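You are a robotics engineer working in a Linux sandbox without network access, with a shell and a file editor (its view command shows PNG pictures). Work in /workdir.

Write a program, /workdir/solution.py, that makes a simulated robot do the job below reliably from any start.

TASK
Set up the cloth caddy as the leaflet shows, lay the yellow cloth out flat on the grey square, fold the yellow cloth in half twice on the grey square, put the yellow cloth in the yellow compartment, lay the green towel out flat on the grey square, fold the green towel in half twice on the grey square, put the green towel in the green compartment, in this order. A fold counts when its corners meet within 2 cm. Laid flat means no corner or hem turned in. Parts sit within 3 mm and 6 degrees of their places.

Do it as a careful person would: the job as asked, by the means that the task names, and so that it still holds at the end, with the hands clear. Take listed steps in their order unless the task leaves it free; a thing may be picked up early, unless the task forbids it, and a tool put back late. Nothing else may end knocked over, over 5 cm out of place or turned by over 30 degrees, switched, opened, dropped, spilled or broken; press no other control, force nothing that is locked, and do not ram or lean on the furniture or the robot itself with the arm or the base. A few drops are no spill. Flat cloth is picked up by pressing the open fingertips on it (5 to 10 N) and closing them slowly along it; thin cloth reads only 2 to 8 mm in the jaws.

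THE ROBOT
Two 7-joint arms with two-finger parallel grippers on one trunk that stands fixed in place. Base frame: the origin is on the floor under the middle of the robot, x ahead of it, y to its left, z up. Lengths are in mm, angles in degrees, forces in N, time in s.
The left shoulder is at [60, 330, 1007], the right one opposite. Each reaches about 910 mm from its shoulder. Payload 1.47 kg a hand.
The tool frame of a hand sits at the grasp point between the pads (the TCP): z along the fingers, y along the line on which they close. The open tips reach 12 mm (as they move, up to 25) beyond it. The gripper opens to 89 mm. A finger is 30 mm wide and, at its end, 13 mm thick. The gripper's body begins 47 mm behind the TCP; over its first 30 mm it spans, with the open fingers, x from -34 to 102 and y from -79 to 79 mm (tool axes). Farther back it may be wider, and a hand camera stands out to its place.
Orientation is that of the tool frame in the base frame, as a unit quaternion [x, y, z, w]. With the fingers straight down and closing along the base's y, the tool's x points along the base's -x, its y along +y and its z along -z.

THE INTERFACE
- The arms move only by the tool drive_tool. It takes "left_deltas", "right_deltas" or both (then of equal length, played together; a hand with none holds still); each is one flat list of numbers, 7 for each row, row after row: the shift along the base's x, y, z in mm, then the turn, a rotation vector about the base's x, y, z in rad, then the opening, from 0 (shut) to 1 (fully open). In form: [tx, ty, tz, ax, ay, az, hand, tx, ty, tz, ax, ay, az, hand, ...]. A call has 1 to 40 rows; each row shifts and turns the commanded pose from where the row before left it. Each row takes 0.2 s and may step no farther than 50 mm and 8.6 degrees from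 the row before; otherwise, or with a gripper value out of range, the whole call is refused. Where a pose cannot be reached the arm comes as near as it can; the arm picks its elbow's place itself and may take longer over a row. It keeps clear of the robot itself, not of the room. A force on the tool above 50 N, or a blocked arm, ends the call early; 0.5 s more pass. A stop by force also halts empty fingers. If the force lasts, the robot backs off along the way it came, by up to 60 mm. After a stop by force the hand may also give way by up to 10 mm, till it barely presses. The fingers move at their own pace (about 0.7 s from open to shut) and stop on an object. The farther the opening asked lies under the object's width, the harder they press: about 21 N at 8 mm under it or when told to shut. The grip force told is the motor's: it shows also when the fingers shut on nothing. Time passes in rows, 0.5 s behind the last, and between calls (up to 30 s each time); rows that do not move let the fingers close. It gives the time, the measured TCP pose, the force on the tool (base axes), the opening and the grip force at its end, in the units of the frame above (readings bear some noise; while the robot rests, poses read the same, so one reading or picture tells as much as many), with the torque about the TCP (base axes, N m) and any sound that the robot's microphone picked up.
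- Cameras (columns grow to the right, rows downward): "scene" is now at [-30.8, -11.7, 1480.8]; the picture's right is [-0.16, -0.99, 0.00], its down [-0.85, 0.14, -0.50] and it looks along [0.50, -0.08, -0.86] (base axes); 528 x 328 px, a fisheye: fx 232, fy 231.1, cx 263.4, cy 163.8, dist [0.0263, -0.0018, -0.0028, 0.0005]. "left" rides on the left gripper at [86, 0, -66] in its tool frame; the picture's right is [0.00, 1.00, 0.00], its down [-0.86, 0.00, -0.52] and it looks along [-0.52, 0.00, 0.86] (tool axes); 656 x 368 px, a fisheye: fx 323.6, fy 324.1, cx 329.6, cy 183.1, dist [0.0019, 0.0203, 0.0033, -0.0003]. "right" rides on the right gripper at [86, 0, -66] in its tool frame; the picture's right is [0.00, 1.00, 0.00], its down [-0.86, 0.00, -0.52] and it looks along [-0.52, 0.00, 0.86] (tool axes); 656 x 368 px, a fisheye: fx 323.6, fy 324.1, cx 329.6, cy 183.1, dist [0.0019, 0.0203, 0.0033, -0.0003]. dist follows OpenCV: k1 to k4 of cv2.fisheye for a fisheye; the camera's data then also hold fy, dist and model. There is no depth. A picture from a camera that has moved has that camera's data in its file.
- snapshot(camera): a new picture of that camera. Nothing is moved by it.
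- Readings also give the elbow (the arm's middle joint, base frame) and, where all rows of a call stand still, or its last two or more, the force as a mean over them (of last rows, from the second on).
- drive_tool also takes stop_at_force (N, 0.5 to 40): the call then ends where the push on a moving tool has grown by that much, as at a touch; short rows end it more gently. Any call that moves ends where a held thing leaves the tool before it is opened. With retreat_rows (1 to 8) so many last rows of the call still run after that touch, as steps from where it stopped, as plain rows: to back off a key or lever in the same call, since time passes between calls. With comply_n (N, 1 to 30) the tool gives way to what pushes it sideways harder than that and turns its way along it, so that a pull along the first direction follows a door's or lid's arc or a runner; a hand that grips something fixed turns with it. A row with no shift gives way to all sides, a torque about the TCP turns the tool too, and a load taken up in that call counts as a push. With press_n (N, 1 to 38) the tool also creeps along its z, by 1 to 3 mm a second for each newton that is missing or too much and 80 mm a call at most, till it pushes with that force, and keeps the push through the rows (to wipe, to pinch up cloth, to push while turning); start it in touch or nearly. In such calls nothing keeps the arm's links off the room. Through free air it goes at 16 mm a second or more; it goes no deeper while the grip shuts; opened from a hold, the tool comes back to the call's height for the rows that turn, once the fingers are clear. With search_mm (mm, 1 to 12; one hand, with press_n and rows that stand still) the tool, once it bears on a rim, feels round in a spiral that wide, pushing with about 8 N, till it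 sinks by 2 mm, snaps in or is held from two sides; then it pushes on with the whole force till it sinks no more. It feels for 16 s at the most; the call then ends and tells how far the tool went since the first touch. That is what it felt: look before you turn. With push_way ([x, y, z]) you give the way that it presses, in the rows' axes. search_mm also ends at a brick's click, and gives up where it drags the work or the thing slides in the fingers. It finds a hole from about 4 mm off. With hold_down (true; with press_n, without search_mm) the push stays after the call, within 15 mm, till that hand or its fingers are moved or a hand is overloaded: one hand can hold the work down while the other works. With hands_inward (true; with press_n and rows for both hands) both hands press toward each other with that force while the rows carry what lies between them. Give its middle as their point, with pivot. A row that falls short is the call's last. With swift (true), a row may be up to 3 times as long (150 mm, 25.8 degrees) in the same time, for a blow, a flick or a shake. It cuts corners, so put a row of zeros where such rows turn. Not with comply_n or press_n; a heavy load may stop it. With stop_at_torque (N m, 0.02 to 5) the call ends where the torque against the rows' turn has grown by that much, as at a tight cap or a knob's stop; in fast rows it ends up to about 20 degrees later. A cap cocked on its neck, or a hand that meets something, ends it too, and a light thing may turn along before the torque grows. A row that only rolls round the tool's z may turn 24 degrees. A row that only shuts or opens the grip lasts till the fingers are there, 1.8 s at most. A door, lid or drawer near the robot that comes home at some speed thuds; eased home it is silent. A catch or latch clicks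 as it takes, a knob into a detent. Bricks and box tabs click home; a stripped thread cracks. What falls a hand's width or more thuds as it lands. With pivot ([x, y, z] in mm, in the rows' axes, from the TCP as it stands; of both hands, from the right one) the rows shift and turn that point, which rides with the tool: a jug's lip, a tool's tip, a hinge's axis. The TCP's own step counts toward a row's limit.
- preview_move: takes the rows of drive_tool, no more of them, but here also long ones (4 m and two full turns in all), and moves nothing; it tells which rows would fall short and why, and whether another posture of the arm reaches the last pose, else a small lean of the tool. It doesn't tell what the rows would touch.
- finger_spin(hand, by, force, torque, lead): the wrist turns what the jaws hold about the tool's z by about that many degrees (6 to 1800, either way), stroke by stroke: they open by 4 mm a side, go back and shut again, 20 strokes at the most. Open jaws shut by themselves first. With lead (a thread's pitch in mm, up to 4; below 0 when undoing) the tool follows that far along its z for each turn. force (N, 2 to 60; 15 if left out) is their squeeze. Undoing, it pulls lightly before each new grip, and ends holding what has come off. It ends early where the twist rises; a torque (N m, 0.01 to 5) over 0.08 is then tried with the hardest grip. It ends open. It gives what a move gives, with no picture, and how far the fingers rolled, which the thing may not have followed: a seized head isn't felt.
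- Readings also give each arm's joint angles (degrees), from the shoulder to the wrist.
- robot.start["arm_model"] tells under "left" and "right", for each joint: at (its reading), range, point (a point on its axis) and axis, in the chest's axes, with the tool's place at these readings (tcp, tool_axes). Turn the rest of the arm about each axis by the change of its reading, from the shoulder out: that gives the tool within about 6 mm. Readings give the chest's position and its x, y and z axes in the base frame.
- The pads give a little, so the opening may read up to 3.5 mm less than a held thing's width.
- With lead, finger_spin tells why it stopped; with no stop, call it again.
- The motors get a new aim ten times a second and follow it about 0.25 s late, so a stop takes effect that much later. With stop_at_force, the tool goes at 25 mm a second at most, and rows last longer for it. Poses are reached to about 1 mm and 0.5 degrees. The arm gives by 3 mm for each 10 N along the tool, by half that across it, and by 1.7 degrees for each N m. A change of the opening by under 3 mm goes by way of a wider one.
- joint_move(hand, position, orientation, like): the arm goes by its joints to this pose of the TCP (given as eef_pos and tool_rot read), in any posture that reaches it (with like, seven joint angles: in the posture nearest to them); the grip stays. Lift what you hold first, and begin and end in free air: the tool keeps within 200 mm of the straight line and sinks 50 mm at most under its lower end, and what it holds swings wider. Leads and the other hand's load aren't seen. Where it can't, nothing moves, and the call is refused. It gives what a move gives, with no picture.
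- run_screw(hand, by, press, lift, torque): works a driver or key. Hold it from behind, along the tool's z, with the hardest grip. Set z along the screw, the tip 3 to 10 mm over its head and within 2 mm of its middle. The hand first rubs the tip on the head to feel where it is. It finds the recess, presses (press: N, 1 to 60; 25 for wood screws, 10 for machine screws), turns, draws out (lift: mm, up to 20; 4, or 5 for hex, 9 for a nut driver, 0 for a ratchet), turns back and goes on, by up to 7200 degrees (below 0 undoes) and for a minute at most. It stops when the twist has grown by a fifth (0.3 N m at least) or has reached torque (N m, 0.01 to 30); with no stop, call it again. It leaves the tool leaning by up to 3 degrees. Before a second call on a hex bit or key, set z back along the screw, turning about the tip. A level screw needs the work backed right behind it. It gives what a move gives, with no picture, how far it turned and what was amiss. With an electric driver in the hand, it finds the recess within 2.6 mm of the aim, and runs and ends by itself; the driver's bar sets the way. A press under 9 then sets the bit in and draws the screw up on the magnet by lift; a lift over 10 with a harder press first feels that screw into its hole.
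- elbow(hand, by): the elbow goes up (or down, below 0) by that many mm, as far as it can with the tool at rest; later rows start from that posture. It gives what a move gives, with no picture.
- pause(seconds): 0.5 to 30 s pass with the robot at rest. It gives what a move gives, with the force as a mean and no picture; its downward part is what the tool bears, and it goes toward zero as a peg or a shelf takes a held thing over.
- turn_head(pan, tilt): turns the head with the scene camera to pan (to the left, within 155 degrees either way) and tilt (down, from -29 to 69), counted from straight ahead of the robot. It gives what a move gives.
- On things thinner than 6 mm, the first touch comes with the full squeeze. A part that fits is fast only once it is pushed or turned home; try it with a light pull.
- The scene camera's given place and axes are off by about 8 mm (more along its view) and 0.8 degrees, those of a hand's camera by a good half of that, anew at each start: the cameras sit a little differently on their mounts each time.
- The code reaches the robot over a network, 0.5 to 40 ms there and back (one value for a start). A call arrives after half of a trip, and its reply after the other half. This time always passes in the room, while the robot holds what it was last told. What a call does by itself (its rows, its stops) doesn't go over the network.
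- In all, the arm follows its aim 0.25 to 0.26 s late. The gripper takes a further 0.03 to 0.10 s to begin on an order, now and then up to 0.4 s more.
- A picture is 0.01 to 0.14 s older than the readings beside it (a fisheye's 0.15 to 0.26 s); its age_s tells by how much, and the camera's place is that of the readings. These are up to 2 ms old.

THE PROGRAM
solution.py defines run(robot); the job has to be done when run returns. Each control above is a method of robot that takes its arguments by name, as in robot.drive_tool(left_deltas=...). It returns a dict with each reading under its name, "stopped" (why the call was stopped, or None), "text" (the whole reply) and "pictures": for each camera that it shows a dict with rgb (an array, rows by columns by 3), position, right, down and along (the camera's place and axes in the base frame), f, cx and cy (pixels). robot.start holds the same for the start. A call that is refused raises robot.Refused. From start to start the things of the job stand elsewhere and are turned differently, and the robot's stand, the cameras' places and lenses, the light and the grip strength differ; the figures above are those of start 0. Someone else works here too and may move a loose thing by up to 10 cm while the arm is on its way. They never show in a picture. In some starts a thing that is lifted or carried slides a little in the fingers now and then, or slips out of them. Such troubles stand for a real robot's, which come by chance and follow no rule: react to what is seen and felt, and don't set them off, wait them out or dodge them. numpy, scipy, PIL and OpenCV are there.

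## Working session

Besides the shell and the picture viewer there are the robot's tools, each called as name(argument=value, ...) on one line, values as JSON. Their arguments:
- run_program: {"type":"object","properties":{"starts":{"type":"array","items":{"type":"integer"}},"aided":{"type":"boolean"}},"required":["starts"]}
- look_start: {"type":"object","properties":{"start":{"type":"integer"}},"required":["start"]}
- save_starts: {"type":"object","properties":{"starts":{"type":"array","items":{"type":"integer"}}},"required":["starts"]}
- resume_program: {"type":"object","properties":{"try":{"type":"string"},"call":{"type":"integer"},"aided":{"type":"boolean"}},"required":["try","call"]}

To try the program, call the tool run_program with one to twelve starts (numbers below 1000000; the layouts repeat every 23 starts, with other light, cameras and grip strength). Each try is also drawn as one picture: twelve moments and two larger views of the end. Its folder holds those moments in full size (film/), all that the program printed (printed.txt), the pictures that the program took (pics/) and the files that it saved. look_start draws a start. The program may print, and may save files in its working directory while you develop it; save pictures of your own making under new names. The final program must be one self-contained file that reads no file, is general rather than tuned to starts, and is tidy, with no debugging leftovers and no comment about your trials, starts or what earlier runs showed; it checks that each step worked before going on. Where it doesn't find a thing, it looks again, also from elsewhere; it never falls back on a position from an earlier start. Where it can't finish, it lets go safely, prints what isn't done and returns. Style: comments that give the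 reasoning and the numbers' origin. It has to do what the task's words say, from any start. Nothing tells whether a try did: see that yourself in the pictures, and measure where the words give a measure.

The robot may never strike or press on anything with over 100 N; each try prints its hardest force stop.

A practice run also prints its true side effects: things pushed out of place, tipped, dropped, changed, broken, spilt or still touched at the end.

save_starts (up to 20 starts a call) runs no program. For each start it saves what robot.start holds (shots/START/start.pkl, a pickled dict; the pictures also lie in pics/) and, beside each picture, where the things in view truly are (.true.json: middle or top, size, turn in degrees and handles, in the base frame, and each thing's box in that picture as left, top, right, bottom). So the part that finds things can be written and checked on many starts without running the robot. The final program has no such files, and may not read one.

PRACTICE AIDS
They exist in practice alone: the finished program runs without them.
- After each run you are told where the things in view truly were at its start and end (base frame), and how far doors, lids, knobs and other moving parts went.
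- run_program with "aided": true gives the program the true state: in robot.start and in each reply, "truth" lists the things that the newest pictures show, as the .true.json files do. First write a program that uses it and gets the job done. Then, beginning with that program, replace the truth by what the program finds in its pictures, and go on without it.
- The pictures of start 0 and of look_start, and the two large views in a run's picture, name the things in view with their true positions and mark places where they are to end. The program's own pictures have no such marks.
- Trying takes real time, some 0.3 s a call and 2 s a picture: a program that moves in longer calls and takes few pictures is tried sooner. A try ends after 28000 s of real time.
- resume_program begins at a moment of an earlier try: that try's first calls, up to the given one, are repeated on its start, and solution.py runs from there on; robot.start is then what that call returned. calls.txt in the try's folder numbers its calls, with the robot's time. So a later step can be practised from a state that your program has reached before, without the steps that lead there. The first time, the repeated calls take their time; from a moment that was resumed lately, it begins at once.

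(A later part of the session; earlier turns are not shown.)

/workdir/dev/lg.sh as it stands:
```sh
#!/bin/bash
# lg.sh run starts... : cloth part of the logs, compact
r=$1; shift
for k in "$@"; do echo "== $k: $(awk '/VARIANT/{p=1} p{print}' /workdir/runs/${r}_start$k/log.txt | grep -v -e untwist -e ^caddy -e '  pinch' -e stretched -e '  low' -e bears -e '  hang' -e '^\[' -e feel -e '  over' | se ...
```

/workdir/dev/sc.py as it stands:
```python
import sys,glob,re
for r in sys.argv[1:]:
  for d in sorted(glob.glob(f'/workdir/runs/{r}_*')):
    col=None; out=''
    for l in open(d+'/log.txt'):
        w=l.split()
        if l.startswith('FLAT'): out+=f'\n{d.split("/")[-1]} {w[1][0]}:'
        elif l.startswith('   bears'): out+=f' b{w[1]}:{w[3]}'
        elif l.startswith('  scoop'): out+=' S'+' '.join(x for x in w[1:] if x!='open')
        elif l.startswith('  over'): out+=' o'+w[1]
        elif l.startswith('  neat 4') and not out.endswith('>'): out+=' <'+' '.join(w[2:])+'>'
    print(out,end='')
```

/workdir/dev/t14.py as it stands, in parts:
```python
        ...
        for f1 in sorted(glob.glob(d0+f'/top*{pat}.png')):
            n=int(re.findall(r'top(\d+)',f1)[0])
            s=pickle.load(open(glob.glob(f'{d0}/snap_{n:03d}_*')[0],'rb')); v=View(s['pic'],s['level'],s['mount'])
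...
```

View /workdir/dev/t.png

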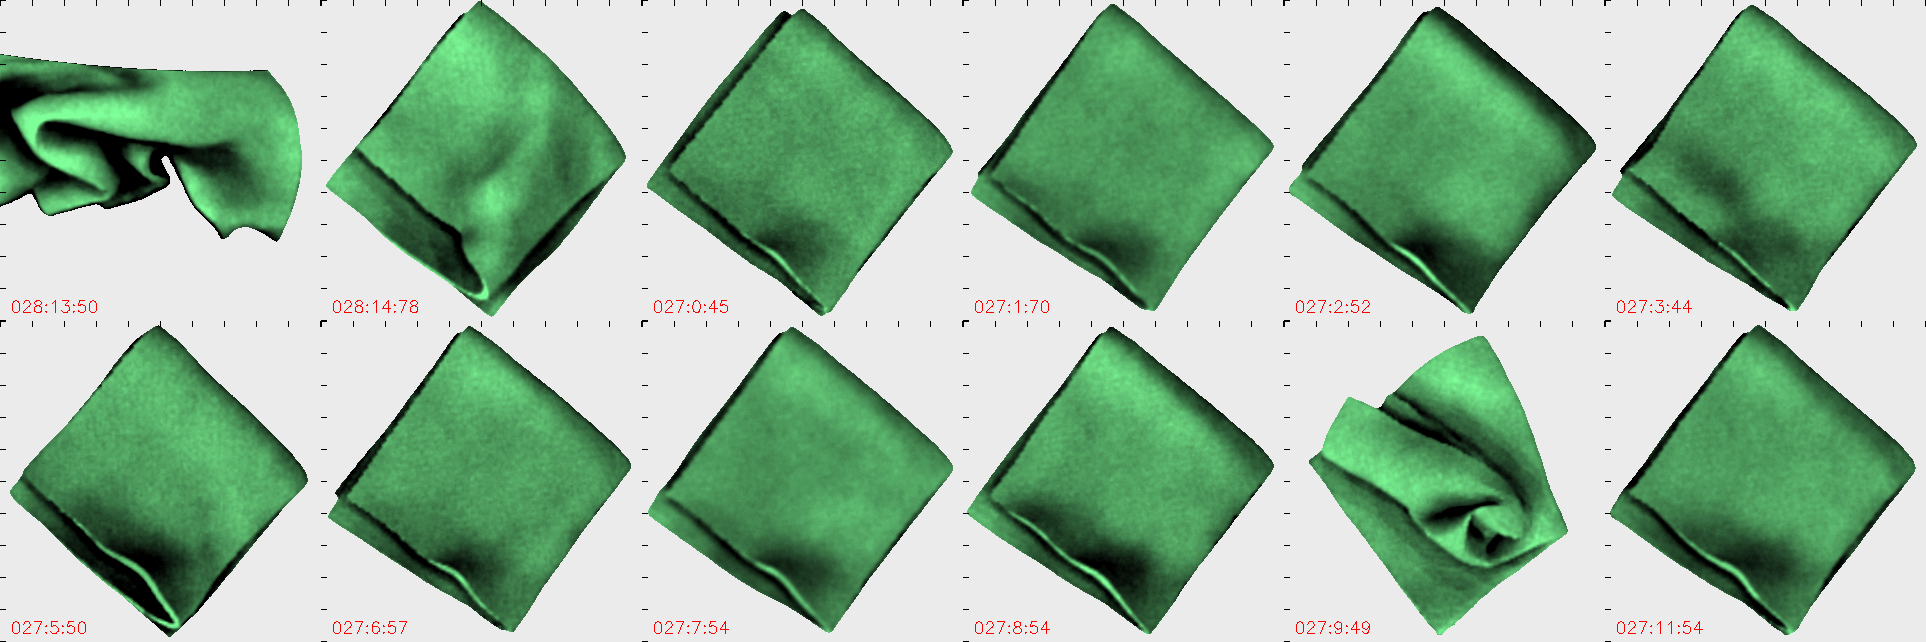

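```bash
cd /workdir; grep -h ^TRIAL runs/029_start*/log.txt | awk '{print $3,$4,$5,$6,"share",$8,"off",$10,"open",$12,$13}' | sort -k1.1,1.3 -k4,4 -k2,2n | column -t | head -80; python3 dev/sc.py 028 | head -70
```

```text
028_start12 y: b2.2:0.19 S46 3.9 3.6 b2.2:0.13 S46 3.4 3.2 b2.2:-0.13 S46 8.2 3.6 b2.2:0.13 S46 3.0 3.0 b2.2:0.35 S46 6.3 3.9 b2.2:0.01 S46 3.1 3.1 b2.2:0.07 S46 3.1 3.1
028_start12 y: b2.2:0.13 S46 12.8 12.8 o12.9 <[30.7, 14.3] 0.78 1111>
028_start13 y: b2.2:0.08 S46 6.8 6.4 o6.0 <[-0.2, -3.2] 0.97 0> b4.4:-0.77 b3.4:-0.74 b2.43:0.37 S54 12.4 12.4 <[-4.6, -30.6] 0.76 671>
028_start13 y: b2.2:0.33 S46 2.8 2.8
028_start13 y: b2.2:-0.25 S46 4.0 3.5
028_start14 y: b2.2:0.15 S46 7.1 7.1 o6.0 <[0.3, -3.4] 0.97 0> b4.4:-0.76 b3.41:-0.67 b2.54:0.3 S46 8.4 8.4
028_start14 g: b6.6:0.19 S46 12.5 12.0 o12.8 <[5.3, -9.1] 0.94 99>
028_start14 g:
028_start16 y: b2.2:-0.04 S46 5.6 5.6 o4.9 <[-0.1, -0.2] 0.97 0> b4.4:-1.04 b3.1:-0.21 S54 6.9 6.8
028_start16 g:
028_start18 y: b2.2:-0.31 S46 7.0 5.0 o4.8 <[1.2, 0.2] 0.96 0>
028_start19 y: b2.2:0.18 S46 6.8 6.4 o5.5 <[-1.0, -1.9] 0.96 5>
028_start21 y: b2.2:-0.07 S46 7.1 6.2 o6.0 <[-0.2, -3.1] 0.97 0> b4.4:-0.82 b3.33:-0.46 S46 11.3 8.1
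028_start21 g:
028_start43 y:
028_start51 y: b2.2:-0.19 S46 4.9 3.9 b2.2:-0.09 S46 3.4 3.4 b2.2:-0.05 S46 12.7 12.0 o2.7 <[51.1, 18.5] 0.75 630>
028_start51 y: b2.2:0.27 S46 11.9 11.9 o11.9 <[-1.7, -2.5] 0.96 0> b4.4:-0.83 b3.33:-0.51 b2.66:-0.09 S54 13.7 12.3
028_start52 y: b2.2:0.05 S46 7.3 6.8 o6.0 <[-0.1, -2.3] 0.96 0>
028_start53 y: b2.2:0.27 S46 5.1 4.4 o4.4 <[15.9, -7.0] 0.91 18>
028_start53 y: b2.2:0.1 S46 12.7 12.7 o12.9 <[49.6, -6.0] 0.86 2067>bash: column: command not found
```

```bash
cd /workdir; dev/lg.sh 029 0 1 2 3 4 6 7 8 9 10 11 13 | sed -E 's/TRIAL [0-9]+ ([a-zA-Z]+)[0-9] [^T]*edge \[[^]]*\] [-0-9.]+/T/g' | cut -c1-900
```

```text
== 0: VARIANT 016:0.29 019_d:0.56 022_s:0.99 FLAT u 0 024fold1:0.5 neat 2 [1.1, -3.1] 0.97 0 T T 027fold1:0.49 T 029fold1:0.44 T 031:0.47 035_s:0.47 038_x:0.36 041_t:0.32 043_d:0.35 046_s:0.79 049_s:1.0 FLAT u 0 051fold1:0.5 neat 2 [-2.6, -3.9] 0.99 0 T T 054fold1:0.46 T 056fold1:0.45 T 058:0.42 062_s:0.43 065_s:0.49 068_t:0.27 FAILED the yellow cloth could not be laid flat END 731.9 
== 1: VARIANT 015:0.35 017_d:0.51 020_x:0.59 023_s:0.98 026_s:0.97 029_k:0.98 032_s:0.96 035_k:0.98 038_s:0.96 SHORT 208 left SHORT 210 left SHORT 221 left SHORT 223 left 041_k:0.96 044_s:0.96 047_k:0.97 050_s:0.94 053_s:0.93 056_s:0.96 059_s:0.96 062_s:0.96 FAILED the yellow cloth could not be laid flat END 738.9 
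== 2: VARIANT 015:0.41 017_d:0.43 020_s:0.97 023_s:1.0 FLAT u 0 025fold1:0.5 neat 2 [-0.6, -3.1] 0.98 0 T T 028fold1:0.46 T 030fold1:0.46 T 032:0.45 036_s:0.44 039_s:0.95 042_s:0.97 FLAT u 0 044fold1:0.51 neat 2 [2.6, -2.8] 0.97 0 T T 047fold1:0.46 T 049fold1:0.42 T 051:0.44 054_s:0.47 058_s:0.45 060_t:0.58 063_s:0.79 066_s:0.85 069_s:0.96 FAILED the yellow cloth could not be laid flat END 756.6 
== 3: VARIANT 015:0.4 017_d:0.56 021_s:0.99 FLAT u 0 023fold1:0.5 neat 2 [-2.0, -3.4] 0.98 0 T T 026fold1:0.47 T 028fold1:0.46 T 030:0.47 034_s:0.4 037_s:0.93 040_s:0.98 FLAT u 0 042fold1:0.5 neat 2 [-2.7, -4.5] 0.99 0 T T 045fold1:0.46 T 047fold1:0.48 T 049:0.49 054_s:0.48 058_s:0.46 060_t:0.41 STOP 352 stopped in row 4 (right hand): the force on the tool passed its limit at 50 N (the readings are from after the stop) 063_x:0.59 066_s:0.96 069_s:0.99 FLAT u 0 071fold1:0.5 neat 2 [-0.2, -3.7] 0.98 0 T T 074fold1:0.47 T 076fold1:0.45 T END 842.6 
== 4: VARIANT 015:0.36 018_d:0.35 021_s:0.6 024_s:0.97 FLAT u 0 026fold1:0.49 neat 2 [-5.7, -3.4] 0.98 0 T T 029fold1:0.48 T 031fold1:0.47 T 033:0.46 037_s:0.48 040_s:0.96 043_s:0.96 046_s:0.98 FLAT u 0 048fold1:0.49 neat 2 [-0.6, -4.7] 0.98 0 T T 051fold1:0.44 T 053fold1:0.42 T 055:0.44 059_s:0.45 063_s:0.44 066_t:0.31 068_d:0.28 072_s:0.41 FAILED the yellow cloth could not be laid flat END 744.8 
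== 6: VARIANT 015:0.38 017_d:0.51 020_s:0.79 023_s:0.98 FLAT u 0 025fold1:0.5 neat 2 [-2.1, -3.7] 0.98 0 T T 028fold1:0.47 T 030fold1:0.49 T 032:0.44 036_s:0.4 040_s:0.43 043_t:0.39 045_d:0.34 049_s:0.33 051_d:0.31 054_s:0.7 057_x:0.48 061_x:0.45 064_x:0.36 066_t:0.38 070_x:0.33 FAILED the yellow cloth could not be laid flat END 735.1 
== 7: VARIANT 016:0.36 018_d:0.62 021_x:0.75 024_s:0.97 FLAT u 0 026fold1:0.5 neat 2 [-1.0, -4.7] 0.98 0 T T 029fold1:0.45 T 031fold1:0.44 T 033:0.46 037_s:0.41 041_s:0.43 043_t:0.38 046_s:0.6 049_s:0.74 052_s:0.92 055_s:0.98 FLAT u 0 057fold1:0.5 neat 2 [0.6, -4.0] 0.98 0 T T 060fold1:0.47 T 062fold1:0.44 T 064:0.43 068_s:0.47 FAILED the yellow cloth could not be laid flat END 729.4 
== 8: VARIANT 015:0.38 017_d:0.5 020_s:0.87 023_s:0.97 FLAT u 0 025fold1:0.49 neat 2 [0.0, -4.9] 0.98 0 T T 028fold1:0.46 T 030fold1:0.39 T 032:0.37 036_x:0.44 038_d:0.46 041_s:0.98 FLAT u 0 043fold1:0.5 neat 2 [-3.9, -3.7] 0.98 0 T T 046fold1:0.46 T 048fold1:0.43 T 050:0.43 STOP 280 stopped in row 2 (right hand): the held thing left the tool 055_s:0.44 059_s:0.45 061_t:0.34 064_x:0.32 068_x:0.35 070_d:0.38 073_x:0.39 FAILED the yellow cloth could not be laid flat END 739.2 
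== 9: VARIANT 016:0.37 019_d:0.42 022_s:0.59 025_s:0.89 028_s:0.97 FLAT u 0 030fold1:0.5 neat 2 [-0.6, -3.4] 0.97 0 T T 033fold1:0.46 T 035fold1:0.45 T 037:0.47 041_s:0.47 044_x:0.56 048_s:0.59 051_s:0.6 053_t:0.52 057_s:0.65 060_x:0.59 062_t:0.52 065_s:0.7 068_s:0.79 FAILED the yellow cloth could not be laid flat END 753.4 
== 10: VARIANT 015:0.38 017_d:0.62 020_s:0.99 FLAT u 0 022fold1:0.51 neat 2 [1.6, -3.2] 0.98 0 T T 025fold1:0.47 T 027fold1:0.46 T 029:0.41 033_x:0.42 037_s:0.45 039_t:0.35 042_x:0.42 046_s:0.46 048_d:0.44 050_t:0.41 054_s:0.34 058_s:0.56 062_x:0.36 065_t:0.23 067_d:0.24 070_s:0.65 073_s:0.92 FAILED the yellow cloth could not be laid flat END 744.7 
== 11: VARIANT 015:0.34 018_d:0.27 022_s:0.49 024_d:0.45 027_s:0.48 029_t:0.47 032_x:0.45 035_x:0.82 039_s:0.92 042_s:0.88 045_s:0.97 FLAT u 0 047fold1:0.5 neat 2 [0.8, -3.0] 0.97 0 T T 050fold1:0.47 T 052fold1:0.43 T 054:0.43 058_s:0.48 061_s:0.97 064_s:0.96 067_k:0.97 FAILED the yellow cloth could not be laid flat END 737.6 
== 13: VARIANT 015:0.39 017_d:0.44 021_s:0.7 024_s:0.97 FLAT u 0 026fold1:0.49 neat 2 [-4.4, -2.3] 0.97 0 T T 029fold1:0.46 T 031fold1:0.44 T 033:0.47 037_s:0.5 041_s:0.5 043_t:0.46 047_s:0.89 050_s:0.97 FLAT u 0 052fold1:0.5 neat 2 [-2.5, -3.8] 0.98 0 T T 055fold1:0.47 T 057fold1:0.44 T 059:0.45 063_s:0.43 066_s:0.94 069_s:0.94 072_s:0.92 FAILED the yellow cloth could not be laid flat END 747.7 
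```

```bash
cd /workdir; cat dev/m5.py; ls runs/029_start1 | grep -e top -e peek; python3 dev/m5.py 380 029:1:20-62; grep -e "^look" -e feel -e stretched -e SHORT runs/029_start1/log.txt | tail -32 | cut -c1-200
```

```text
import sys,cv2,glob,numpy as np,re
# m5.py size run:start:from-to ... : peeks and tops by number, one row each
S=int(sys.argv[1]); rows=[]
for a in sys.argv[2:]:
    run,k,r=a.split(':'); lo,hi=map(int,r.split('-')); ims=[]
    fs=glob.glob(f'/workdir/runs/{run}_start{k}/top*.png')+glob.glob(f'/workdir/runs/{run}_start{k}/peek*.png')
    num=lambda f:int(re.findall(r'(\d\d\d)',f.split('/')[-1])[0])+(0.5 if 'peek' in f.split('/')[-1] else 0)
    for f in sorted(fs,key=num):
        nm=f.split('/')[-1][:-4]
        if not lo<=num(f)<hi+1 or 'scene' in nm: continue
        im=cv2.imread(f)
        if nm.startswith('top'):
            c=im.shape[0]//2; h=135 if 'fold2' in nm else 200; im=im[c-h:c+h,c-h:c+h]
        elif 'stowed' in nm: im=im[30:338,174:482]
        else: im=im[20:330,175:485]
        im=cv2.resize(im,(S,S),interpolation=cv2.INTER_AREA); cv2.putText(im,k+':'+nm,(4,14),0,0.5,(0,0,255),1); ims.append(im)
    rows+=ims
n=int(1950//S)
while len(rows)%n: rows.append(rows[0]*0)
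cv2.imwrite('/workdir/dev/m.png',np.vstack([np.hstack(rows[i:i+n]) for i in range(0,len(rows),n)]))
peek026knot.png
peek027unknot.png
peek032knot.png
peek033unknot.png
peek038knot.png
peek039unknot.png
peek044knot.png
peek045unknot.png
top015.png
top017_d.png
top020_x.png
top023_s.png
top026_s.png
top029_k.png
top032_s.png
top035_k.png
top038_s.png
top041_k.png
top044_s.png
top047_k.png
top050_s.png
top053_s.png
top056_s.png
top059_s.png
top062_s.png
  way 1 stretched 181.8 2.5 2.3
look 023_s t 201.0 cover 0.98 centre [615.4, -111.4] sides [266.5, 257.6, 272.7, 255.6] fill 1.07 seams 0 oblong [277.8, 274.5, 94.9]
  way -1 stretched 186.11 3.4 3.2
look 026_s t 258.5 cover 0.97 centre [581.1, -100.7] sides [273.2, 263.6, 261.7, 247.1] fill 1.08 seams 0 oblong [278.0, 272.3, 91.2]
   feel [674.4, 18.3, 3.0] 1.8 [-0.8, 0.8, 3.3]
look 029_k t 288.6 cover 0.98 centre [582.2, -100.3] sides [272.3, 262.3, 262.7, 251.5] fill 1.08 seams 0 oblong [276.5, 275.2, 91.5]
  way -1 stretched 183.81 2.3 2.1
look 032_s t 340.3 cover 0.96 centre [588.4, -100.4] sides [255.0, 269.3, 257.0, 261.2] fill 1.07 seams 0 oblong [276.7, 275.0, 92.1]
   feel [702.6, -195.5, 3.0] 1.8 [-0.3, 0.4, 3.3]
look 035_k t 372.1 cover 0.98 centre [590.4, -102.4] sides [254.5, 273.8, 261.1, 264.3] fill 1.07 seams 0 oblong [277.2, 276.9, 92.7]
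  way -1 stretched 184.71 2.4 2.5
look 038_s t 420.4 cover 0.96 centre [583.1, -111.2] sides [257.0, 258.9, 258.0, 267.0] fill 1.07 seams 0 oblong [276.9, 272.1, 88.3]
   SHORT 208 left [717.3, 1.8, 40.4] [130.3, 0.0, 0.0] [705.3, 18.5, 121.2] 2.53 [20.8, 73.0, 29.0, 21.1, -27.9, 88.4, -16.4]
   SHORT 210 left [705.3, 18.5, 221.2] [132.8, 0.1, 0.2] [703.6, 17.9, 130.5] 0.11 [20.7, 71.7, 28.7, 22.1, -27.4, 88.7, -16.2]
   feel [695.9, -16.3, 3.0] 4.26 [-0.6, -0.4, 3.4]
   SHORT 221 left [717.3, 1.8, 40.4] [130.3, 0.0, 0.0] [716.8, 2.7, 119.9] 3.82 [21.2, 72.3, 26.9, 23.4, -26.1, 82.9, -18.6]
   SHORT 223 left [716.8, 2.7, 219.9] [129.8, 3.5, -1.5] [716.0, 3.4, 130.3] 0.16 [21.5, 72.0, 26.9, 22.3, -26.0, 84.2, -18.7]
look 041_k t 448.4 cover 0.96 centre [584.5, -110.3] sides [255.8, 258.0, 258.2, 271.8] fill 1.07 seams 0 oblong [275.9, 275.0, 87.7]
  way -1 stretched 183.8 2.3 2.6
look 044_s t 498.9 cover 0.96 centre [577.8, -93.3] sides [273.5, 253.5, 266.2, 252.5] fill 1.06 seams 32 oblong [278.3, 273.7, 94.8]
   feel [685.8, -196.4, 3.0] 1.8 [-1.0, -0.7, 2.9]
look 047_k t 528.0 cover 0.97 centre [579.0, -93.5] sides [273.3, 256.3, 267.2, 256.2] fill 1.06 seams 8 oblong [277.2, 276.4, 96.0]
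  way -1 stretched 184.7 3.2 2.4
look 050_s t 571.0 cover 0.94 centre [589.3, -108.9] sides [256.0, 262.0, 250.6, 267.8] fill 1.06 seams 0 oblong [276.1, 272.8, 88.8]
  way 1 stretched 168.7 2.7 2.5
look 053_s t 615.0 cover 0.93 centre [619.6, -92.6] sides [243.1, 266.6, 266.5, 251.3] fill 1.08 seams 111 oblong [275.4, 271.8, 177.4]
  way -1 stretched 184.0 3.2 2.4
look 056_s t 658.0 cover 0.96 centre [589.3, -107.7] sides [247.6, 266.4, 266.8, 268.6] fill 1.06 seams 0 oblong [276.2, 275.3, 87.8]
  way -1 stretched 184.01 2.4 3.6
look 059_s t 696.1 cover 0.96 centre [588.9, -111.8] sides [265.1, 268.0, 254.6, 264.5] fill 1.05 seams 0 oblong [275.0, 274.9, 90.0]
  way 1 stretched 185.12 3.2 2.7
look 062_s t 738.9 cover 0.96 centre [610.5, -99.4] sides [266.7, 266.0, 264.0, 255.0] fill 1.05 seams 0 oblong [276.7, 271.1, 0.4]
```

View /workdir/dev/m.png

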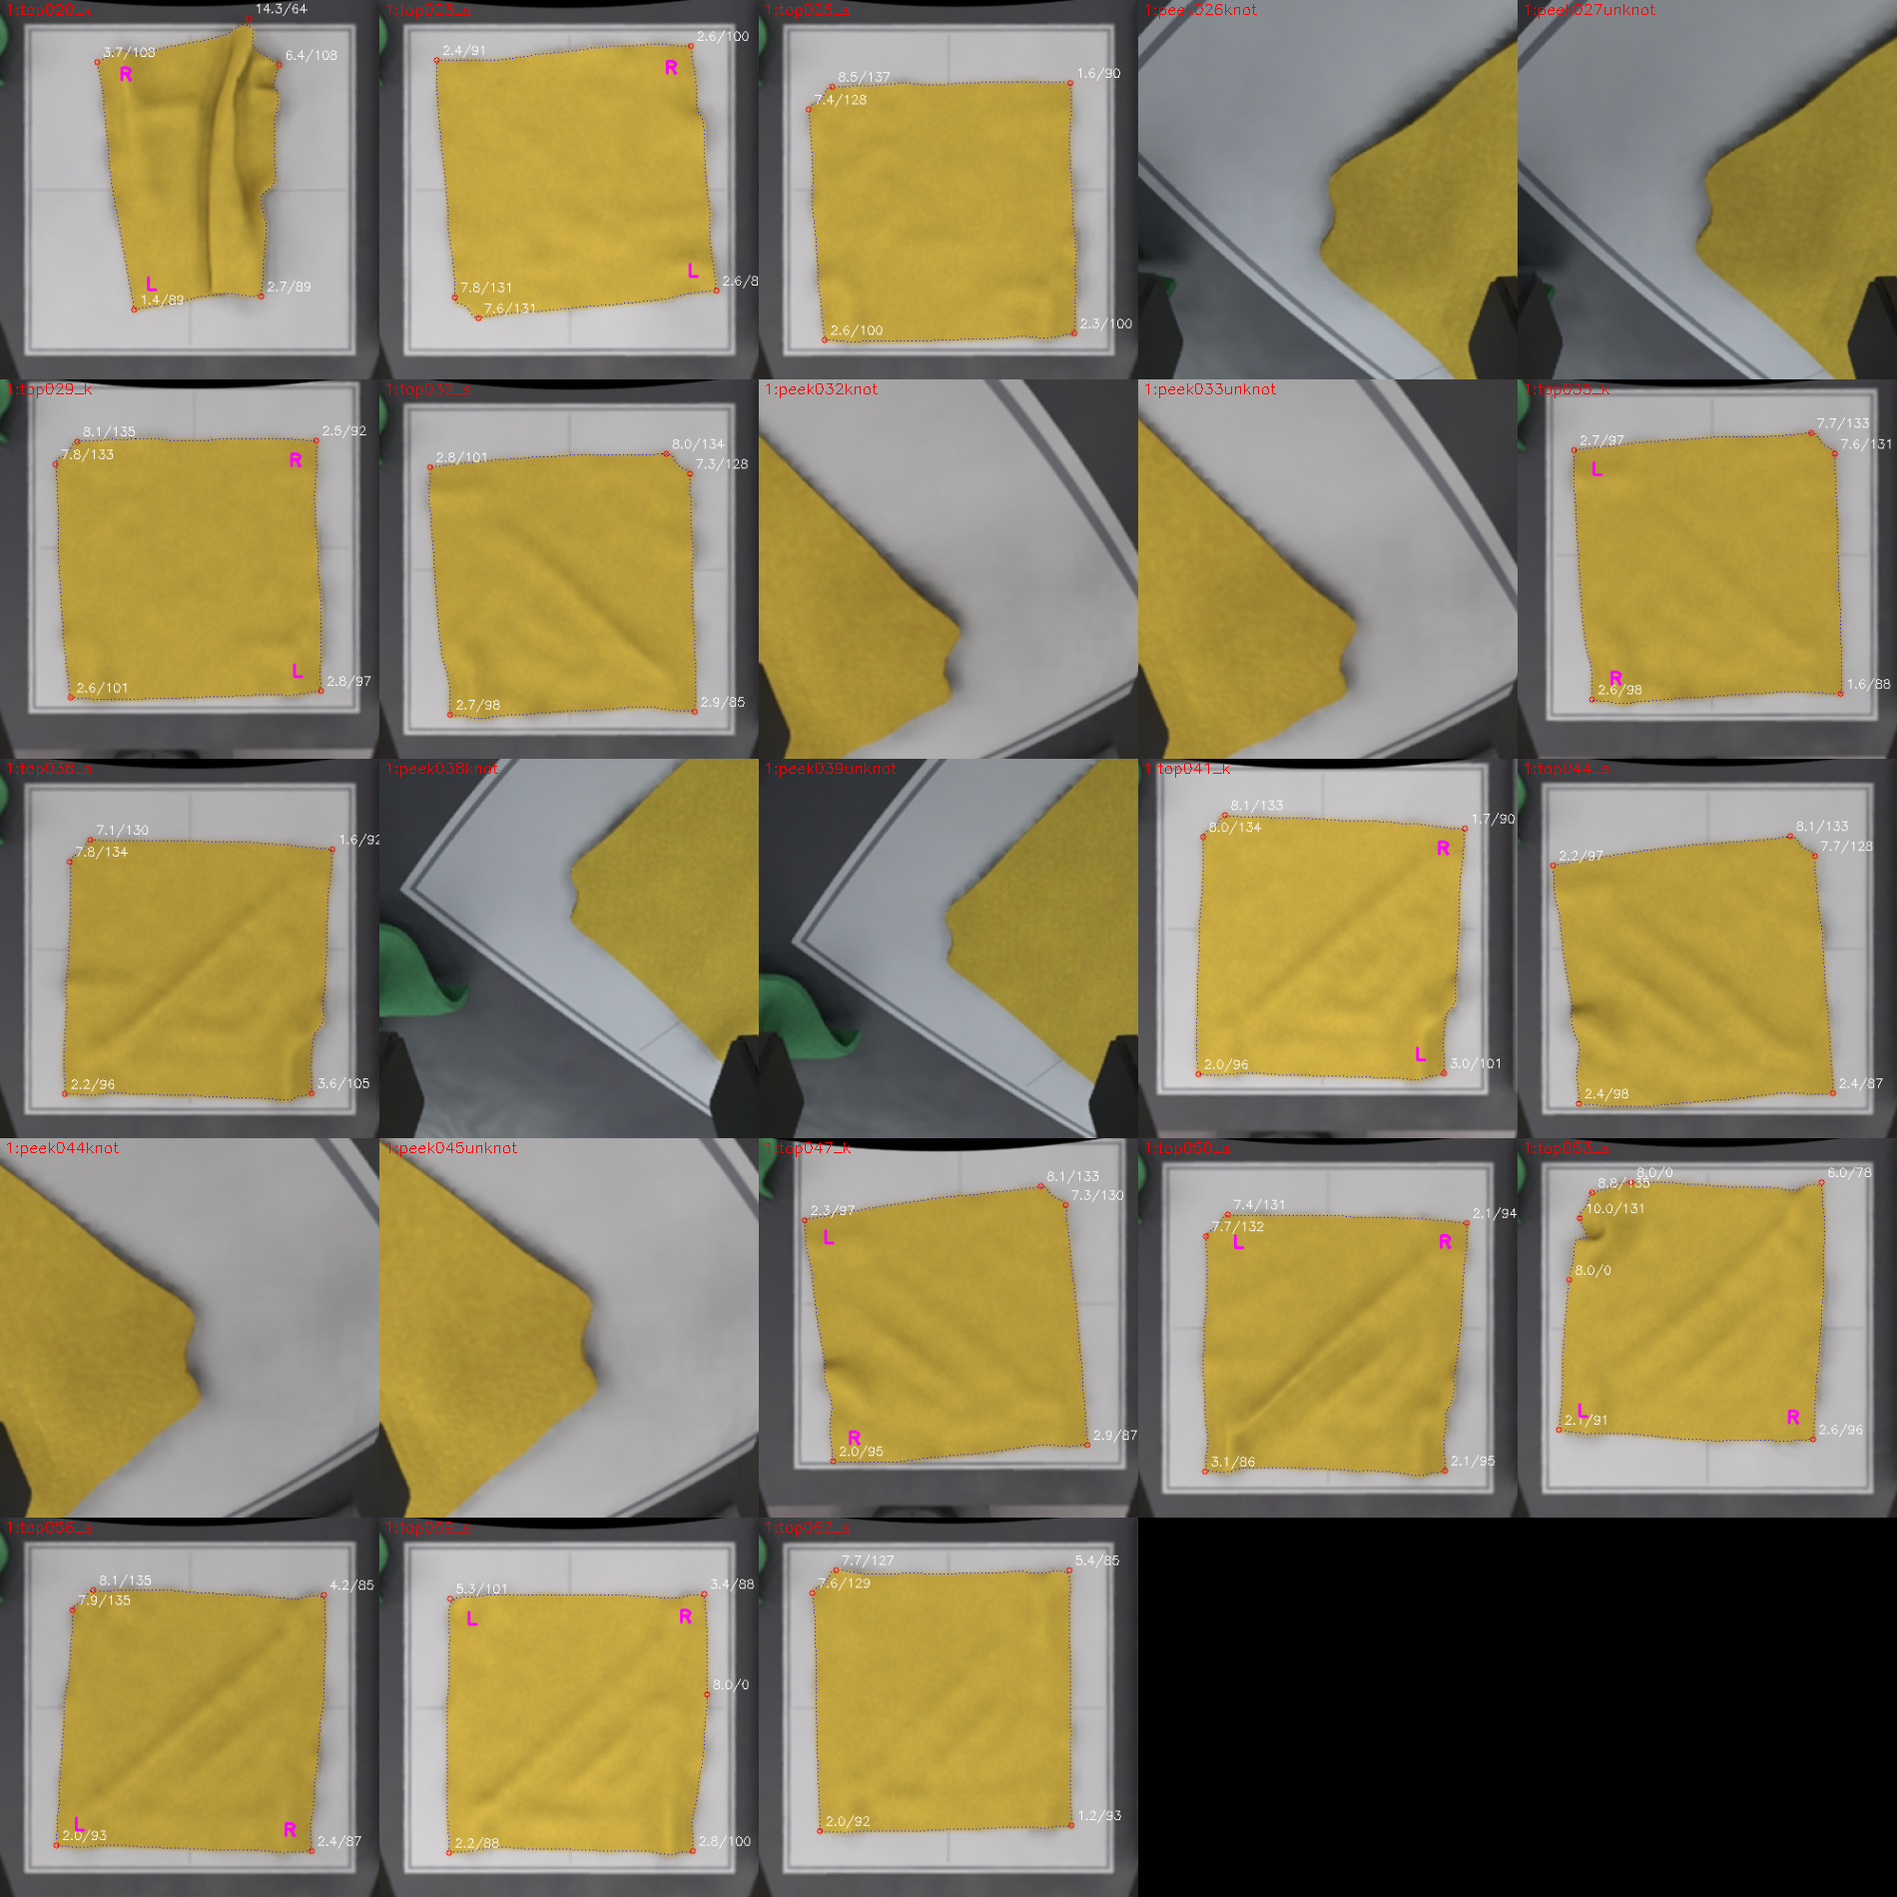

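```bash
cd /workdir; for f in runs/02[2-9]_start*/log.txt; do if grep -q "_k t" $f; then echo "$f: $(grep -e '^look' -e FLAT $f | sed -E 's/look ([0-9]+[_a-z0-9]*) t [0-9.]+ cover ([0-9.]+).*/\1:\2/; s/FLAT ([a-z]+).*/FLAT-\1/' | tr '\n' ' ')"; fi; done; grep -c FLAT runs/02[4-9]_start*/log.txt | awk -F: '{s+=$2} END{print s, "flats"}'; ls runs/0*/peek*knot.png | tr '\n' ' '
```

```text
runs/026_start3/log.txt: 015:0.4 017_d:0.47 020_s:0.99 FLAT-yellow 021fold1:0.51 022fold2:0.25 023_u:0.48 026_x:0.5 028_d:0.51 030_t:0.38 034_s:0.43 037_x:0.61 040_s:0.9 043_s:0.89 046_s:0.96 049_s:0.97 053_k:0.94 056_s:0.95 059_s:0.97 063_k:0.92 066_s:0.96 069_s:0.96 
runs/026_start4/log.txt: 015:0.36 017_d:0.54 020_s:0.95 023_s:0.91 026_s:0.86 029_x:0.81 032_s:0.88 035_s:0.96 038_s:0.98 042_k:0.82 045_s:0.88 048_s:0.88 051_s:0.87 054_s:0.88 057_s:0.85 060_x:0.83 063_s:0.89 066_s:0.84 069_s:0.85 
runs/026_start7/log.txt: 016:0.36 018_d:0.42 021_s:0.62 024_s:0.96 027_s:0.95 030_s:0.97 FLAT-yellow 031fold1:0.5 032fold2:0.25 033_u:0.25 037_x:0.29 041_x:0.36 044_x:0.41 048_s:0.49 052_s:0.71 055_s:0.94 058_s:0.96 061_s:0.95 065_k:0.88 068_s:0.94 071_s:0.94 
runs/027_start1/log.txt: 015:0.35 017_d:0.51 021_s:0.73 024_s:0.96 027_s:0.95 031_k:0.98 034_s:0.95 038_k:0.98 041_s:0.99 045_k:0.99 046_k:0.99 FLAT-not 047fold1:0.5 053fold2:0.27 058:0.36 060_d:0.58 063_s:1.0 FLAT-green 064fold1:0.51 070fold2:0.25 
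runs/028_start52/log.txt: 030:0.39 033_d:0.54 036_s:0.78 039_s:0.96 042_s:0.98 045_k:1.0 FLAT-yellow 047fold1:0.5 052fold2:0.25 056fold2:0.25 059fold2:0.25 062fold2:0.25 065fold2:0.25 068fold2:0.25 071fold2:0.25 074fold2:0.25 077fold2:0.25 080fold2:0.25 083fold2:0.25 086fold2:0.25 089fold2:0.25 
runs/029_start1/log.txt: 015:0.35 017_d:0.51 020_x:0.59 023_s:0.98 026_s:0.97 029_k:0.98 032_s:0.96 035_k:0.98 038_s:0.96 041_k:0.96 044_s:0.96 047_k:0.97 050_s:0.94 053_s:0.93 056_s:0.96 059_s:0.96 062_s:0.96 
runs/029_start11/log.txt: 015:0.34 018_d:0.27 022_s:0.49 024_d:0.45 027_s:0.48 029_t:0.47 032_x:0.45 035_x:0.82 039_s:0.92 042_s:0.88 045_s:0.97 FLAT-yellow 047fold1:0.5 050fold1:0.47 052fold1:0.43 054:0.43 058_s:0.48 061_s:0.97 064_s:0.96 067_k:0.97 
124 flats
runs/026_start3/peek049knot.png runs/026_start3/peek050inknot.png runs/026_start3/peek051unknot.png runs/026_start3/peek059knot.png runs/026_start3/peek060inknot.png runs/026_start3/peek061unknot.png runs/026_start4/peek038knot.png runs/026_start4/peek039inknot.png runs/026_start4/peek040unknot.png runs/026_start7/peek061knot.png runs/026_start7/peek062inknot.png runs/026_start7/peek063unknot.png runs/027_start1/peek027knot.png runs/027_start1/peek028inknot.png runs/027_start1/peek029unknot.png runs/027_start1/peek034knot.png runs/027_start1/peek035inknot.png runs/027_start1/peek036unknot.png runs/027_start1/peek041knot.png runs/027_start1/peek042inknot.png runs/027_start1/peek043unknot.png runs/028_start52/peek042knot.png runs/028_start52/peek043unknot.png runs/029_start1/peek026knot.png runs/029_start1/peek027unknot.png runs/029_start1/peek032knot.png runs/029_start1/peek033unknot.png runs/029_start1/peek038knot.png runs/029_start1/peek039unknot.png runs/029_start1/peek044knot.png runs/029_start1/peek045unknot.png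 runs/029_start11/peek064knot.png runs/029_start11/peek065unknot.png 
```

```bash
cd /workdir; python3 - <<'E'
import cv2,glob,numpy as np,re
fs=[]
for r in ['026_start3','026_start4','026_start7','027_start1','028_start52','029_start11']:
    fs+=sorted(f for f in glob.glob(f'runs/{r}/peek*knot.png') if 'inknot' not in f)
ims=[]
for f in fs:
    im=cv2.imread(f)[40:368,164:492]; im=cv2.resize(im,(320,320)); cv2.putText(im,f[5:].replace('_start',':').replace('/peek',':')[:-4],(4,14),0,0.5,(0,0,255),1); ims.append(im)
while len(ims)%6: ims.append(ims[0]*0)
cv2.imwrite('dev/t.png',np.vstack([np.hstack(ims[i:i+6]) for i in range(0,len(ims),6)]))
E
grep -h ^TRIAL runs/029_start*/log.txt | awk '{print substr($3,1,3),$6,$4,$5,"sh",$8,"op",$12,$13}' | sort | awk '{k=$1" step "$2; if(k!=p){printf "\n%s: ",k; p=k}; printf "[j%s f%s sh%s %s] ",$3,$4,$6,$9}'
```

```text
far step 2.2: [j46 f16 sh0.19 7.4] [j46 f16 sh0.21 6.1] [j46 f16 sh0.24 6.9] [j46 f9 sh0.08 6.2] [j46 f9 sh0.13 6.0] [j50 f16 sh0.14 6.7] [j50 f9 sh-0.27 5.4] [j54 f16 sh0.27 5.8] [j54 f9 sh-0.11 6.9] [j60 f16 sh0.23 10.7] [j60 f16 sh0.32 5.1] [j60 f9 sh0.04 8.3] 
far step 3.2: [j46 f16 sh-0.31 6.1] [j46 f9 sh-0.42 7.2] [j46 f9 sh-0.53 6.4] [j50 f16 sh-0.01 6.1] [j50 f16 sh0.08 6.4] [j50 f16 sh0.16 6.3] [j50 f9 sh-0.47 7.7] 
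hem step 2.2: [j46 f16 sh0.14 7.0] [j46 f16 sh0.49 2.9] [j46 f16 sh0.54 4.0] [j46 f9 sh0.36 6.3] [j50 f16 sh0.45 6.9] [j50 f16 sh0.55 6.7] [j50 f16 sh0.68 3.9] [j50 f9 sh0.18 13.3] [j50 f9 sh0.18 3.8] [j50 f9 sh0.38 6.5] [j54 f16 sh0.56 5.9] [j54 f9 sh-0.09 3.9] [j54 f9 sh0.23 4.9] [j54 f9 sh0.27 6.0] [j60 f16 sh0.61 12.0] [j60 f9 sh0.08 12.0] [j60 f9 sh0.18 4.0] [j60 f9 sh0.35 3.6] [j60 f9 sh0.4 14.3] [j60 f9 sh0.44 2.8] 
hem step 3.2: [j46 f16 sh0.29 6.8] [j46 f16 sh0.33 3.6] [j46 f9 sh-0.09 8.8] [j46 f9 sh-0.25 12.8] [j46 f9 sh-0.6 2.1] [j50 f16 sh0.33 6.8] [j50 f16 sh0.38 6.6] [j50 f9 sh-0.27 3.1] [j50 f9 sh-0.5 6.6] [j54 f16 sh0.13 6.0] [j54 f16 sh0.42 4.9] [j54 f9 sh-0.2 4.5] [j54 f9 sh-0.41 3.0] [j60 f16 sh0.27 3.3] [j60 f16 sh0.45 12.6] [j60 f9 sh-0.33 4.1] [j60 f9 sh-0.41 3.8] [j60 f9 sh-0.53 3.8] 
nea step 2.2: [j46 f16 sh0.45 5.2] [j46 f9 sh-0.48 7.1] [j50 f16 sh-0.14 3.5] [j50 f16 sh-0.16 2.3] [j50 f9 sh-0.19 6.1] [j50 f9 sh-0.43 4.3] [j54 f16 sh-0.22 3.5] [j54 f9 sh-0.26 6.7] [j60 f16 sh-0.21 3.6] [j60 f9 sh-0.27 12.1] 
nea step 3.2: [j46 f9 sh-0.86 3.7] [j50 f16 sh-0.5 6.5] [j50 f9 sh-0.61 4.9] [j54 f9 sh-0.69 5.3] [j54 f9 sh-0.76 6.6] [j60 f16 sh-0.16 12.4] [j60 f16 sh-0.31 4.7] [j60 f16 sh0.19 3.6] [j60 f9 sh-0.82 6.5] 
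```

View /workdir/dev/t.png

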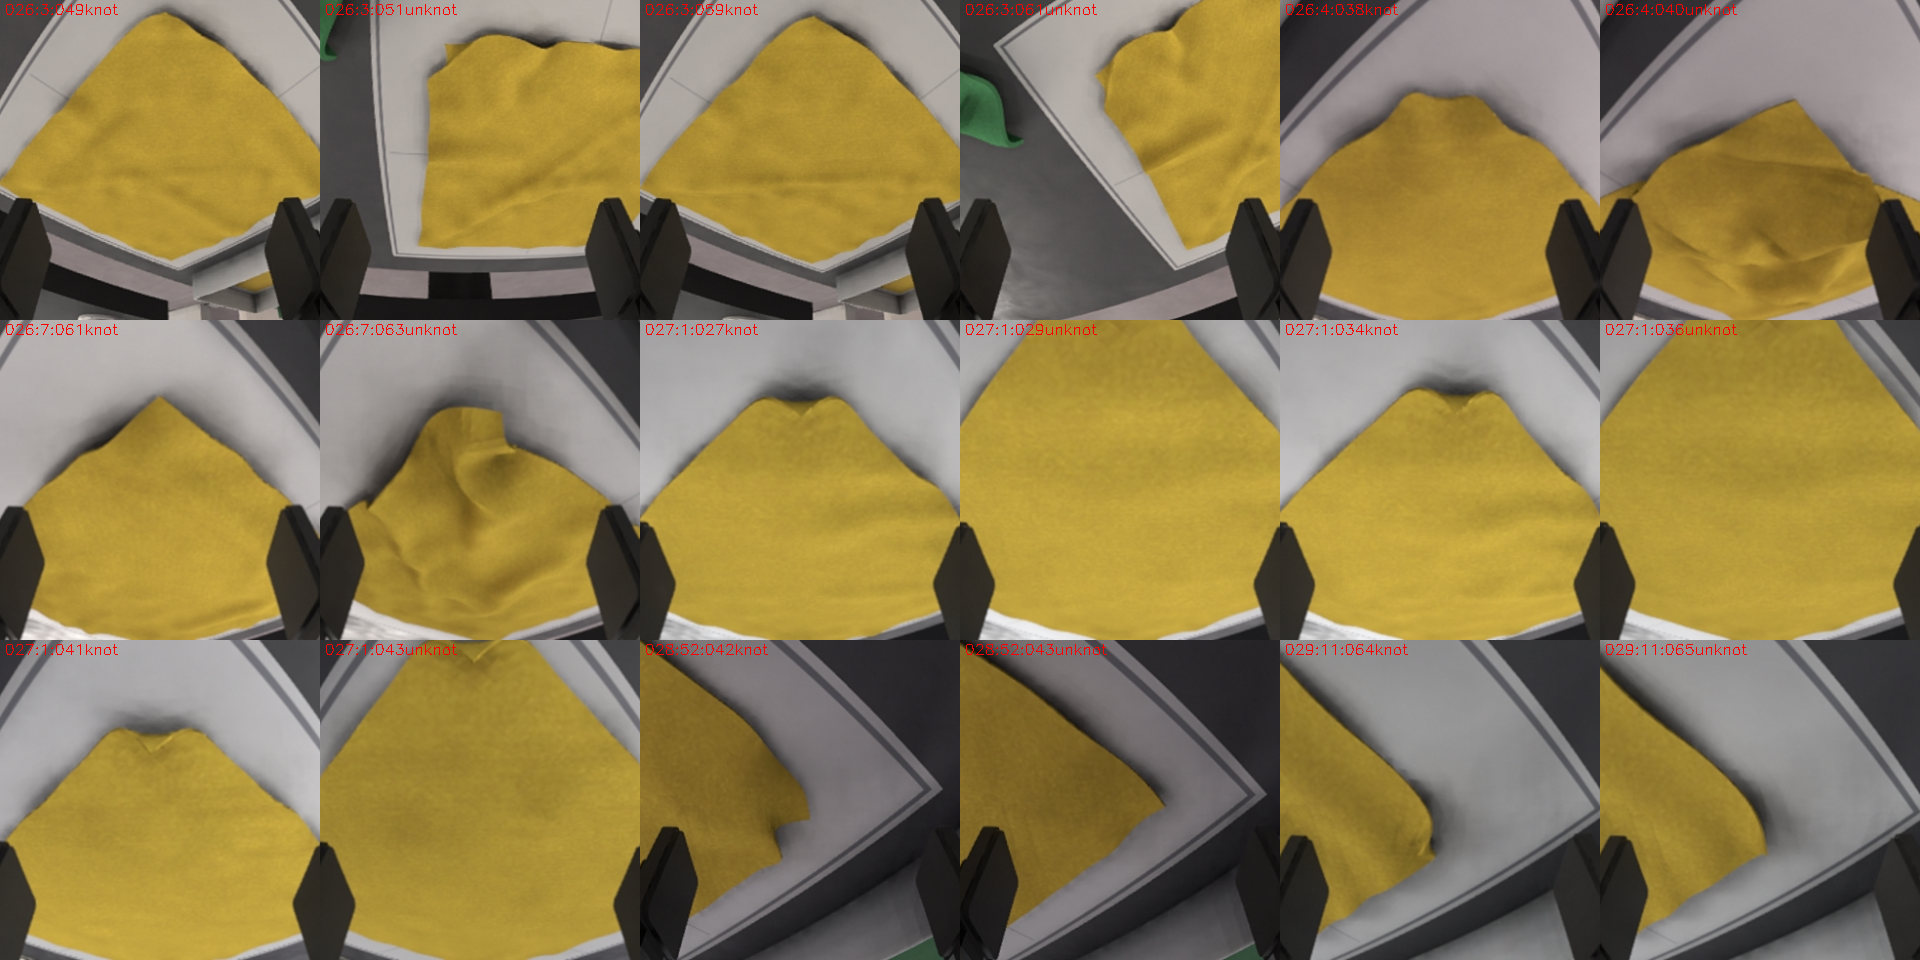

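```bash
cd /workdir; python3 - <<'E'
import cv2,glob,numpy as np,re
L=[(0,31),(2,32),(3,30),(3,49),(4,33),(6,32),(7,33),(9,37),(11,54),(13,33),(13,59),(8,32)]
ims=[]
for k,n in L:
    fs=sorted(f for f in glob.glob(f'runs/029_start{k}/top*.png') if int(re.findall(r'top(\d+)',f)[0])>=n)[:4]
    for i in range(4):
        if i<len(fs):
            im=cv2.imread(fs[i]); c=im.shape[0]//2; im=cv2.resize(im[c-200:c+200,c-200:c+200],(245,245),interpolation=cv2.INTER_AREA); cv2.putText(im,f'{k}:'+fs[i].split('top')[1][:-4],(4,14),0,0.5,(0,0,255),1)
        else: im=ims[0]*0
        ims.append(im)
cv2.imwrite('dev/t.png',np.vstack([np.hstack(ims[i:i+8]) for i in range(0,len(ims),8)]))
E
for k in 2 3 4 11 13; do echo == $k; awk '/TRIAL/{p=1} p' runs/029_start$k/log.txt | grep -e pinch -e ^look -e stretched | sed -E 's/look ([0-9]+[_a-z0-9]*) t [0-9.]+ cover ([0-9.]+).*/\1:\2/; s/pinch ([a-z ]+) [0-9.]+ z.*open \[[^]]*\] (.*)/\1\2/' | tr '\n' ' ' | cut -c1-500; echo; done
```

```text
== 2
028fold1:0.46 030fold1:0.46 032:0.45   left[2.5]   right[5.7]   way -1 stretched 184.91 2.5 2.3 036_s:0.44   left[2.3]   right[1.7]   way 1 stretched 205.42 2.3 1.7 039_s:0.95   left[2.4]   right[5.3]   way -1 stretched 184.8 2.4 2.3 042_s:0.97   left right[3.1, 3.3] 044fold1:0.51 047fold1:0.46 049fold1:0.42 051:0.44   left[2.4]   right[4.1]   way 1 stretched 181.52 2.4 3.5 054_s:0.47   left[6.4]   right[2.3]   way -1 stretched 186.72 6.3 2.3 058_s:0.45   left[2.5] 060_t:0.58   left[2.9]   right

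== 3
026fold1:0.47 028fold1:0.46 030:0.47   left[2.9]   right[5.6]   way -1 stretched 185.31 2.7 2.1 034_s:0.4   left[3.1]   right[2.8]   way 1 stretched 184.61 3.1 2.4 037_s:0.93   left[2.2]   right[3.8]   way 1 stretched 185.5 2.2 3.4 040_s:0.98   left right[2.4, 3.3] 042fold1:0.5 045fold1:0.46 047fold1:0.48 049:0.49   left[2.4]   right[0.0]   right[3.5]   way -1 stretched 185.53 2.4 2.9 054_s:0.48   left[4.3]   right[5.4]   way -1 stretched 185.6 4.3 2.8 058_s:0.46   left[3.1] 060_t:0.41   left[4.

== 4
029fold1:0.48 031fold1:0.47 033:0.46   left[2.6]   right[7.7]   way -1 stretched 185.65 2.6 2.3 037_s:0.48   left[2.9]   right[1.8]   way 1 stretched 202.41 2.9 1.8 040_s:0.96   left[2.2]   right[5.1]   way -1 stretched 184.21 2.2 2.5 043_s:0.96   left[2.3]   right[4.3]   way 1 stretched 184.96 2.3 2.4 046_s:0.98   left right[2.5, 2.4] 048fold1:0.49 051fold1:0.44 053fold1:0.42 055:0.44   left[2.4]   right[5.1]   way -1 stretched 184.24 2.4 2.1 059_s:0.45   left[2.8]   right[3.2]   way -1 stretch

== 11
050fold1:0.47 052fold1:0.43 054:0.43   left[2.2]   right[6.5]   way -1 stretched 184.32 2.5 1.9 058_s:0.48   left[2.3]   right[6.1]   way 1 stretched 184.61 2.3 2.5 061_s:0.97   left[2.4]   right[3.6]   way -1 stretched 185.07 2.4 2.5 064_s:0.96 067_k:0.97 

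== 13
029fold1:0.46 031fold1:0.44 033:0.47   left[6.5]   right[6.7]   way -1 stretched 189.02 6.6 5.9 037_s:0.5   left[6.1]   right[7.2]   way -1 stretched 188.81 4.9 6.3 041_s:0.5   left[2.7] 043_t:0.46   left[3.5]   right[2.3]   way -1 stretched 227.01 2.7 2.3 047_s:0.89   left[2.5]   right[4.5]   way 1 stretched 185.31 2.5 2.3 050_s:0.97   left right[3.0, 2.8] 052fold1:0.5 055fold1:0.47 057fold1:0.44 059:0.45   left[2.2]   right[2.3]   way -1 stretched 180.93 2.2 2.0 063_s:0.43   left[2.8]   right[
```

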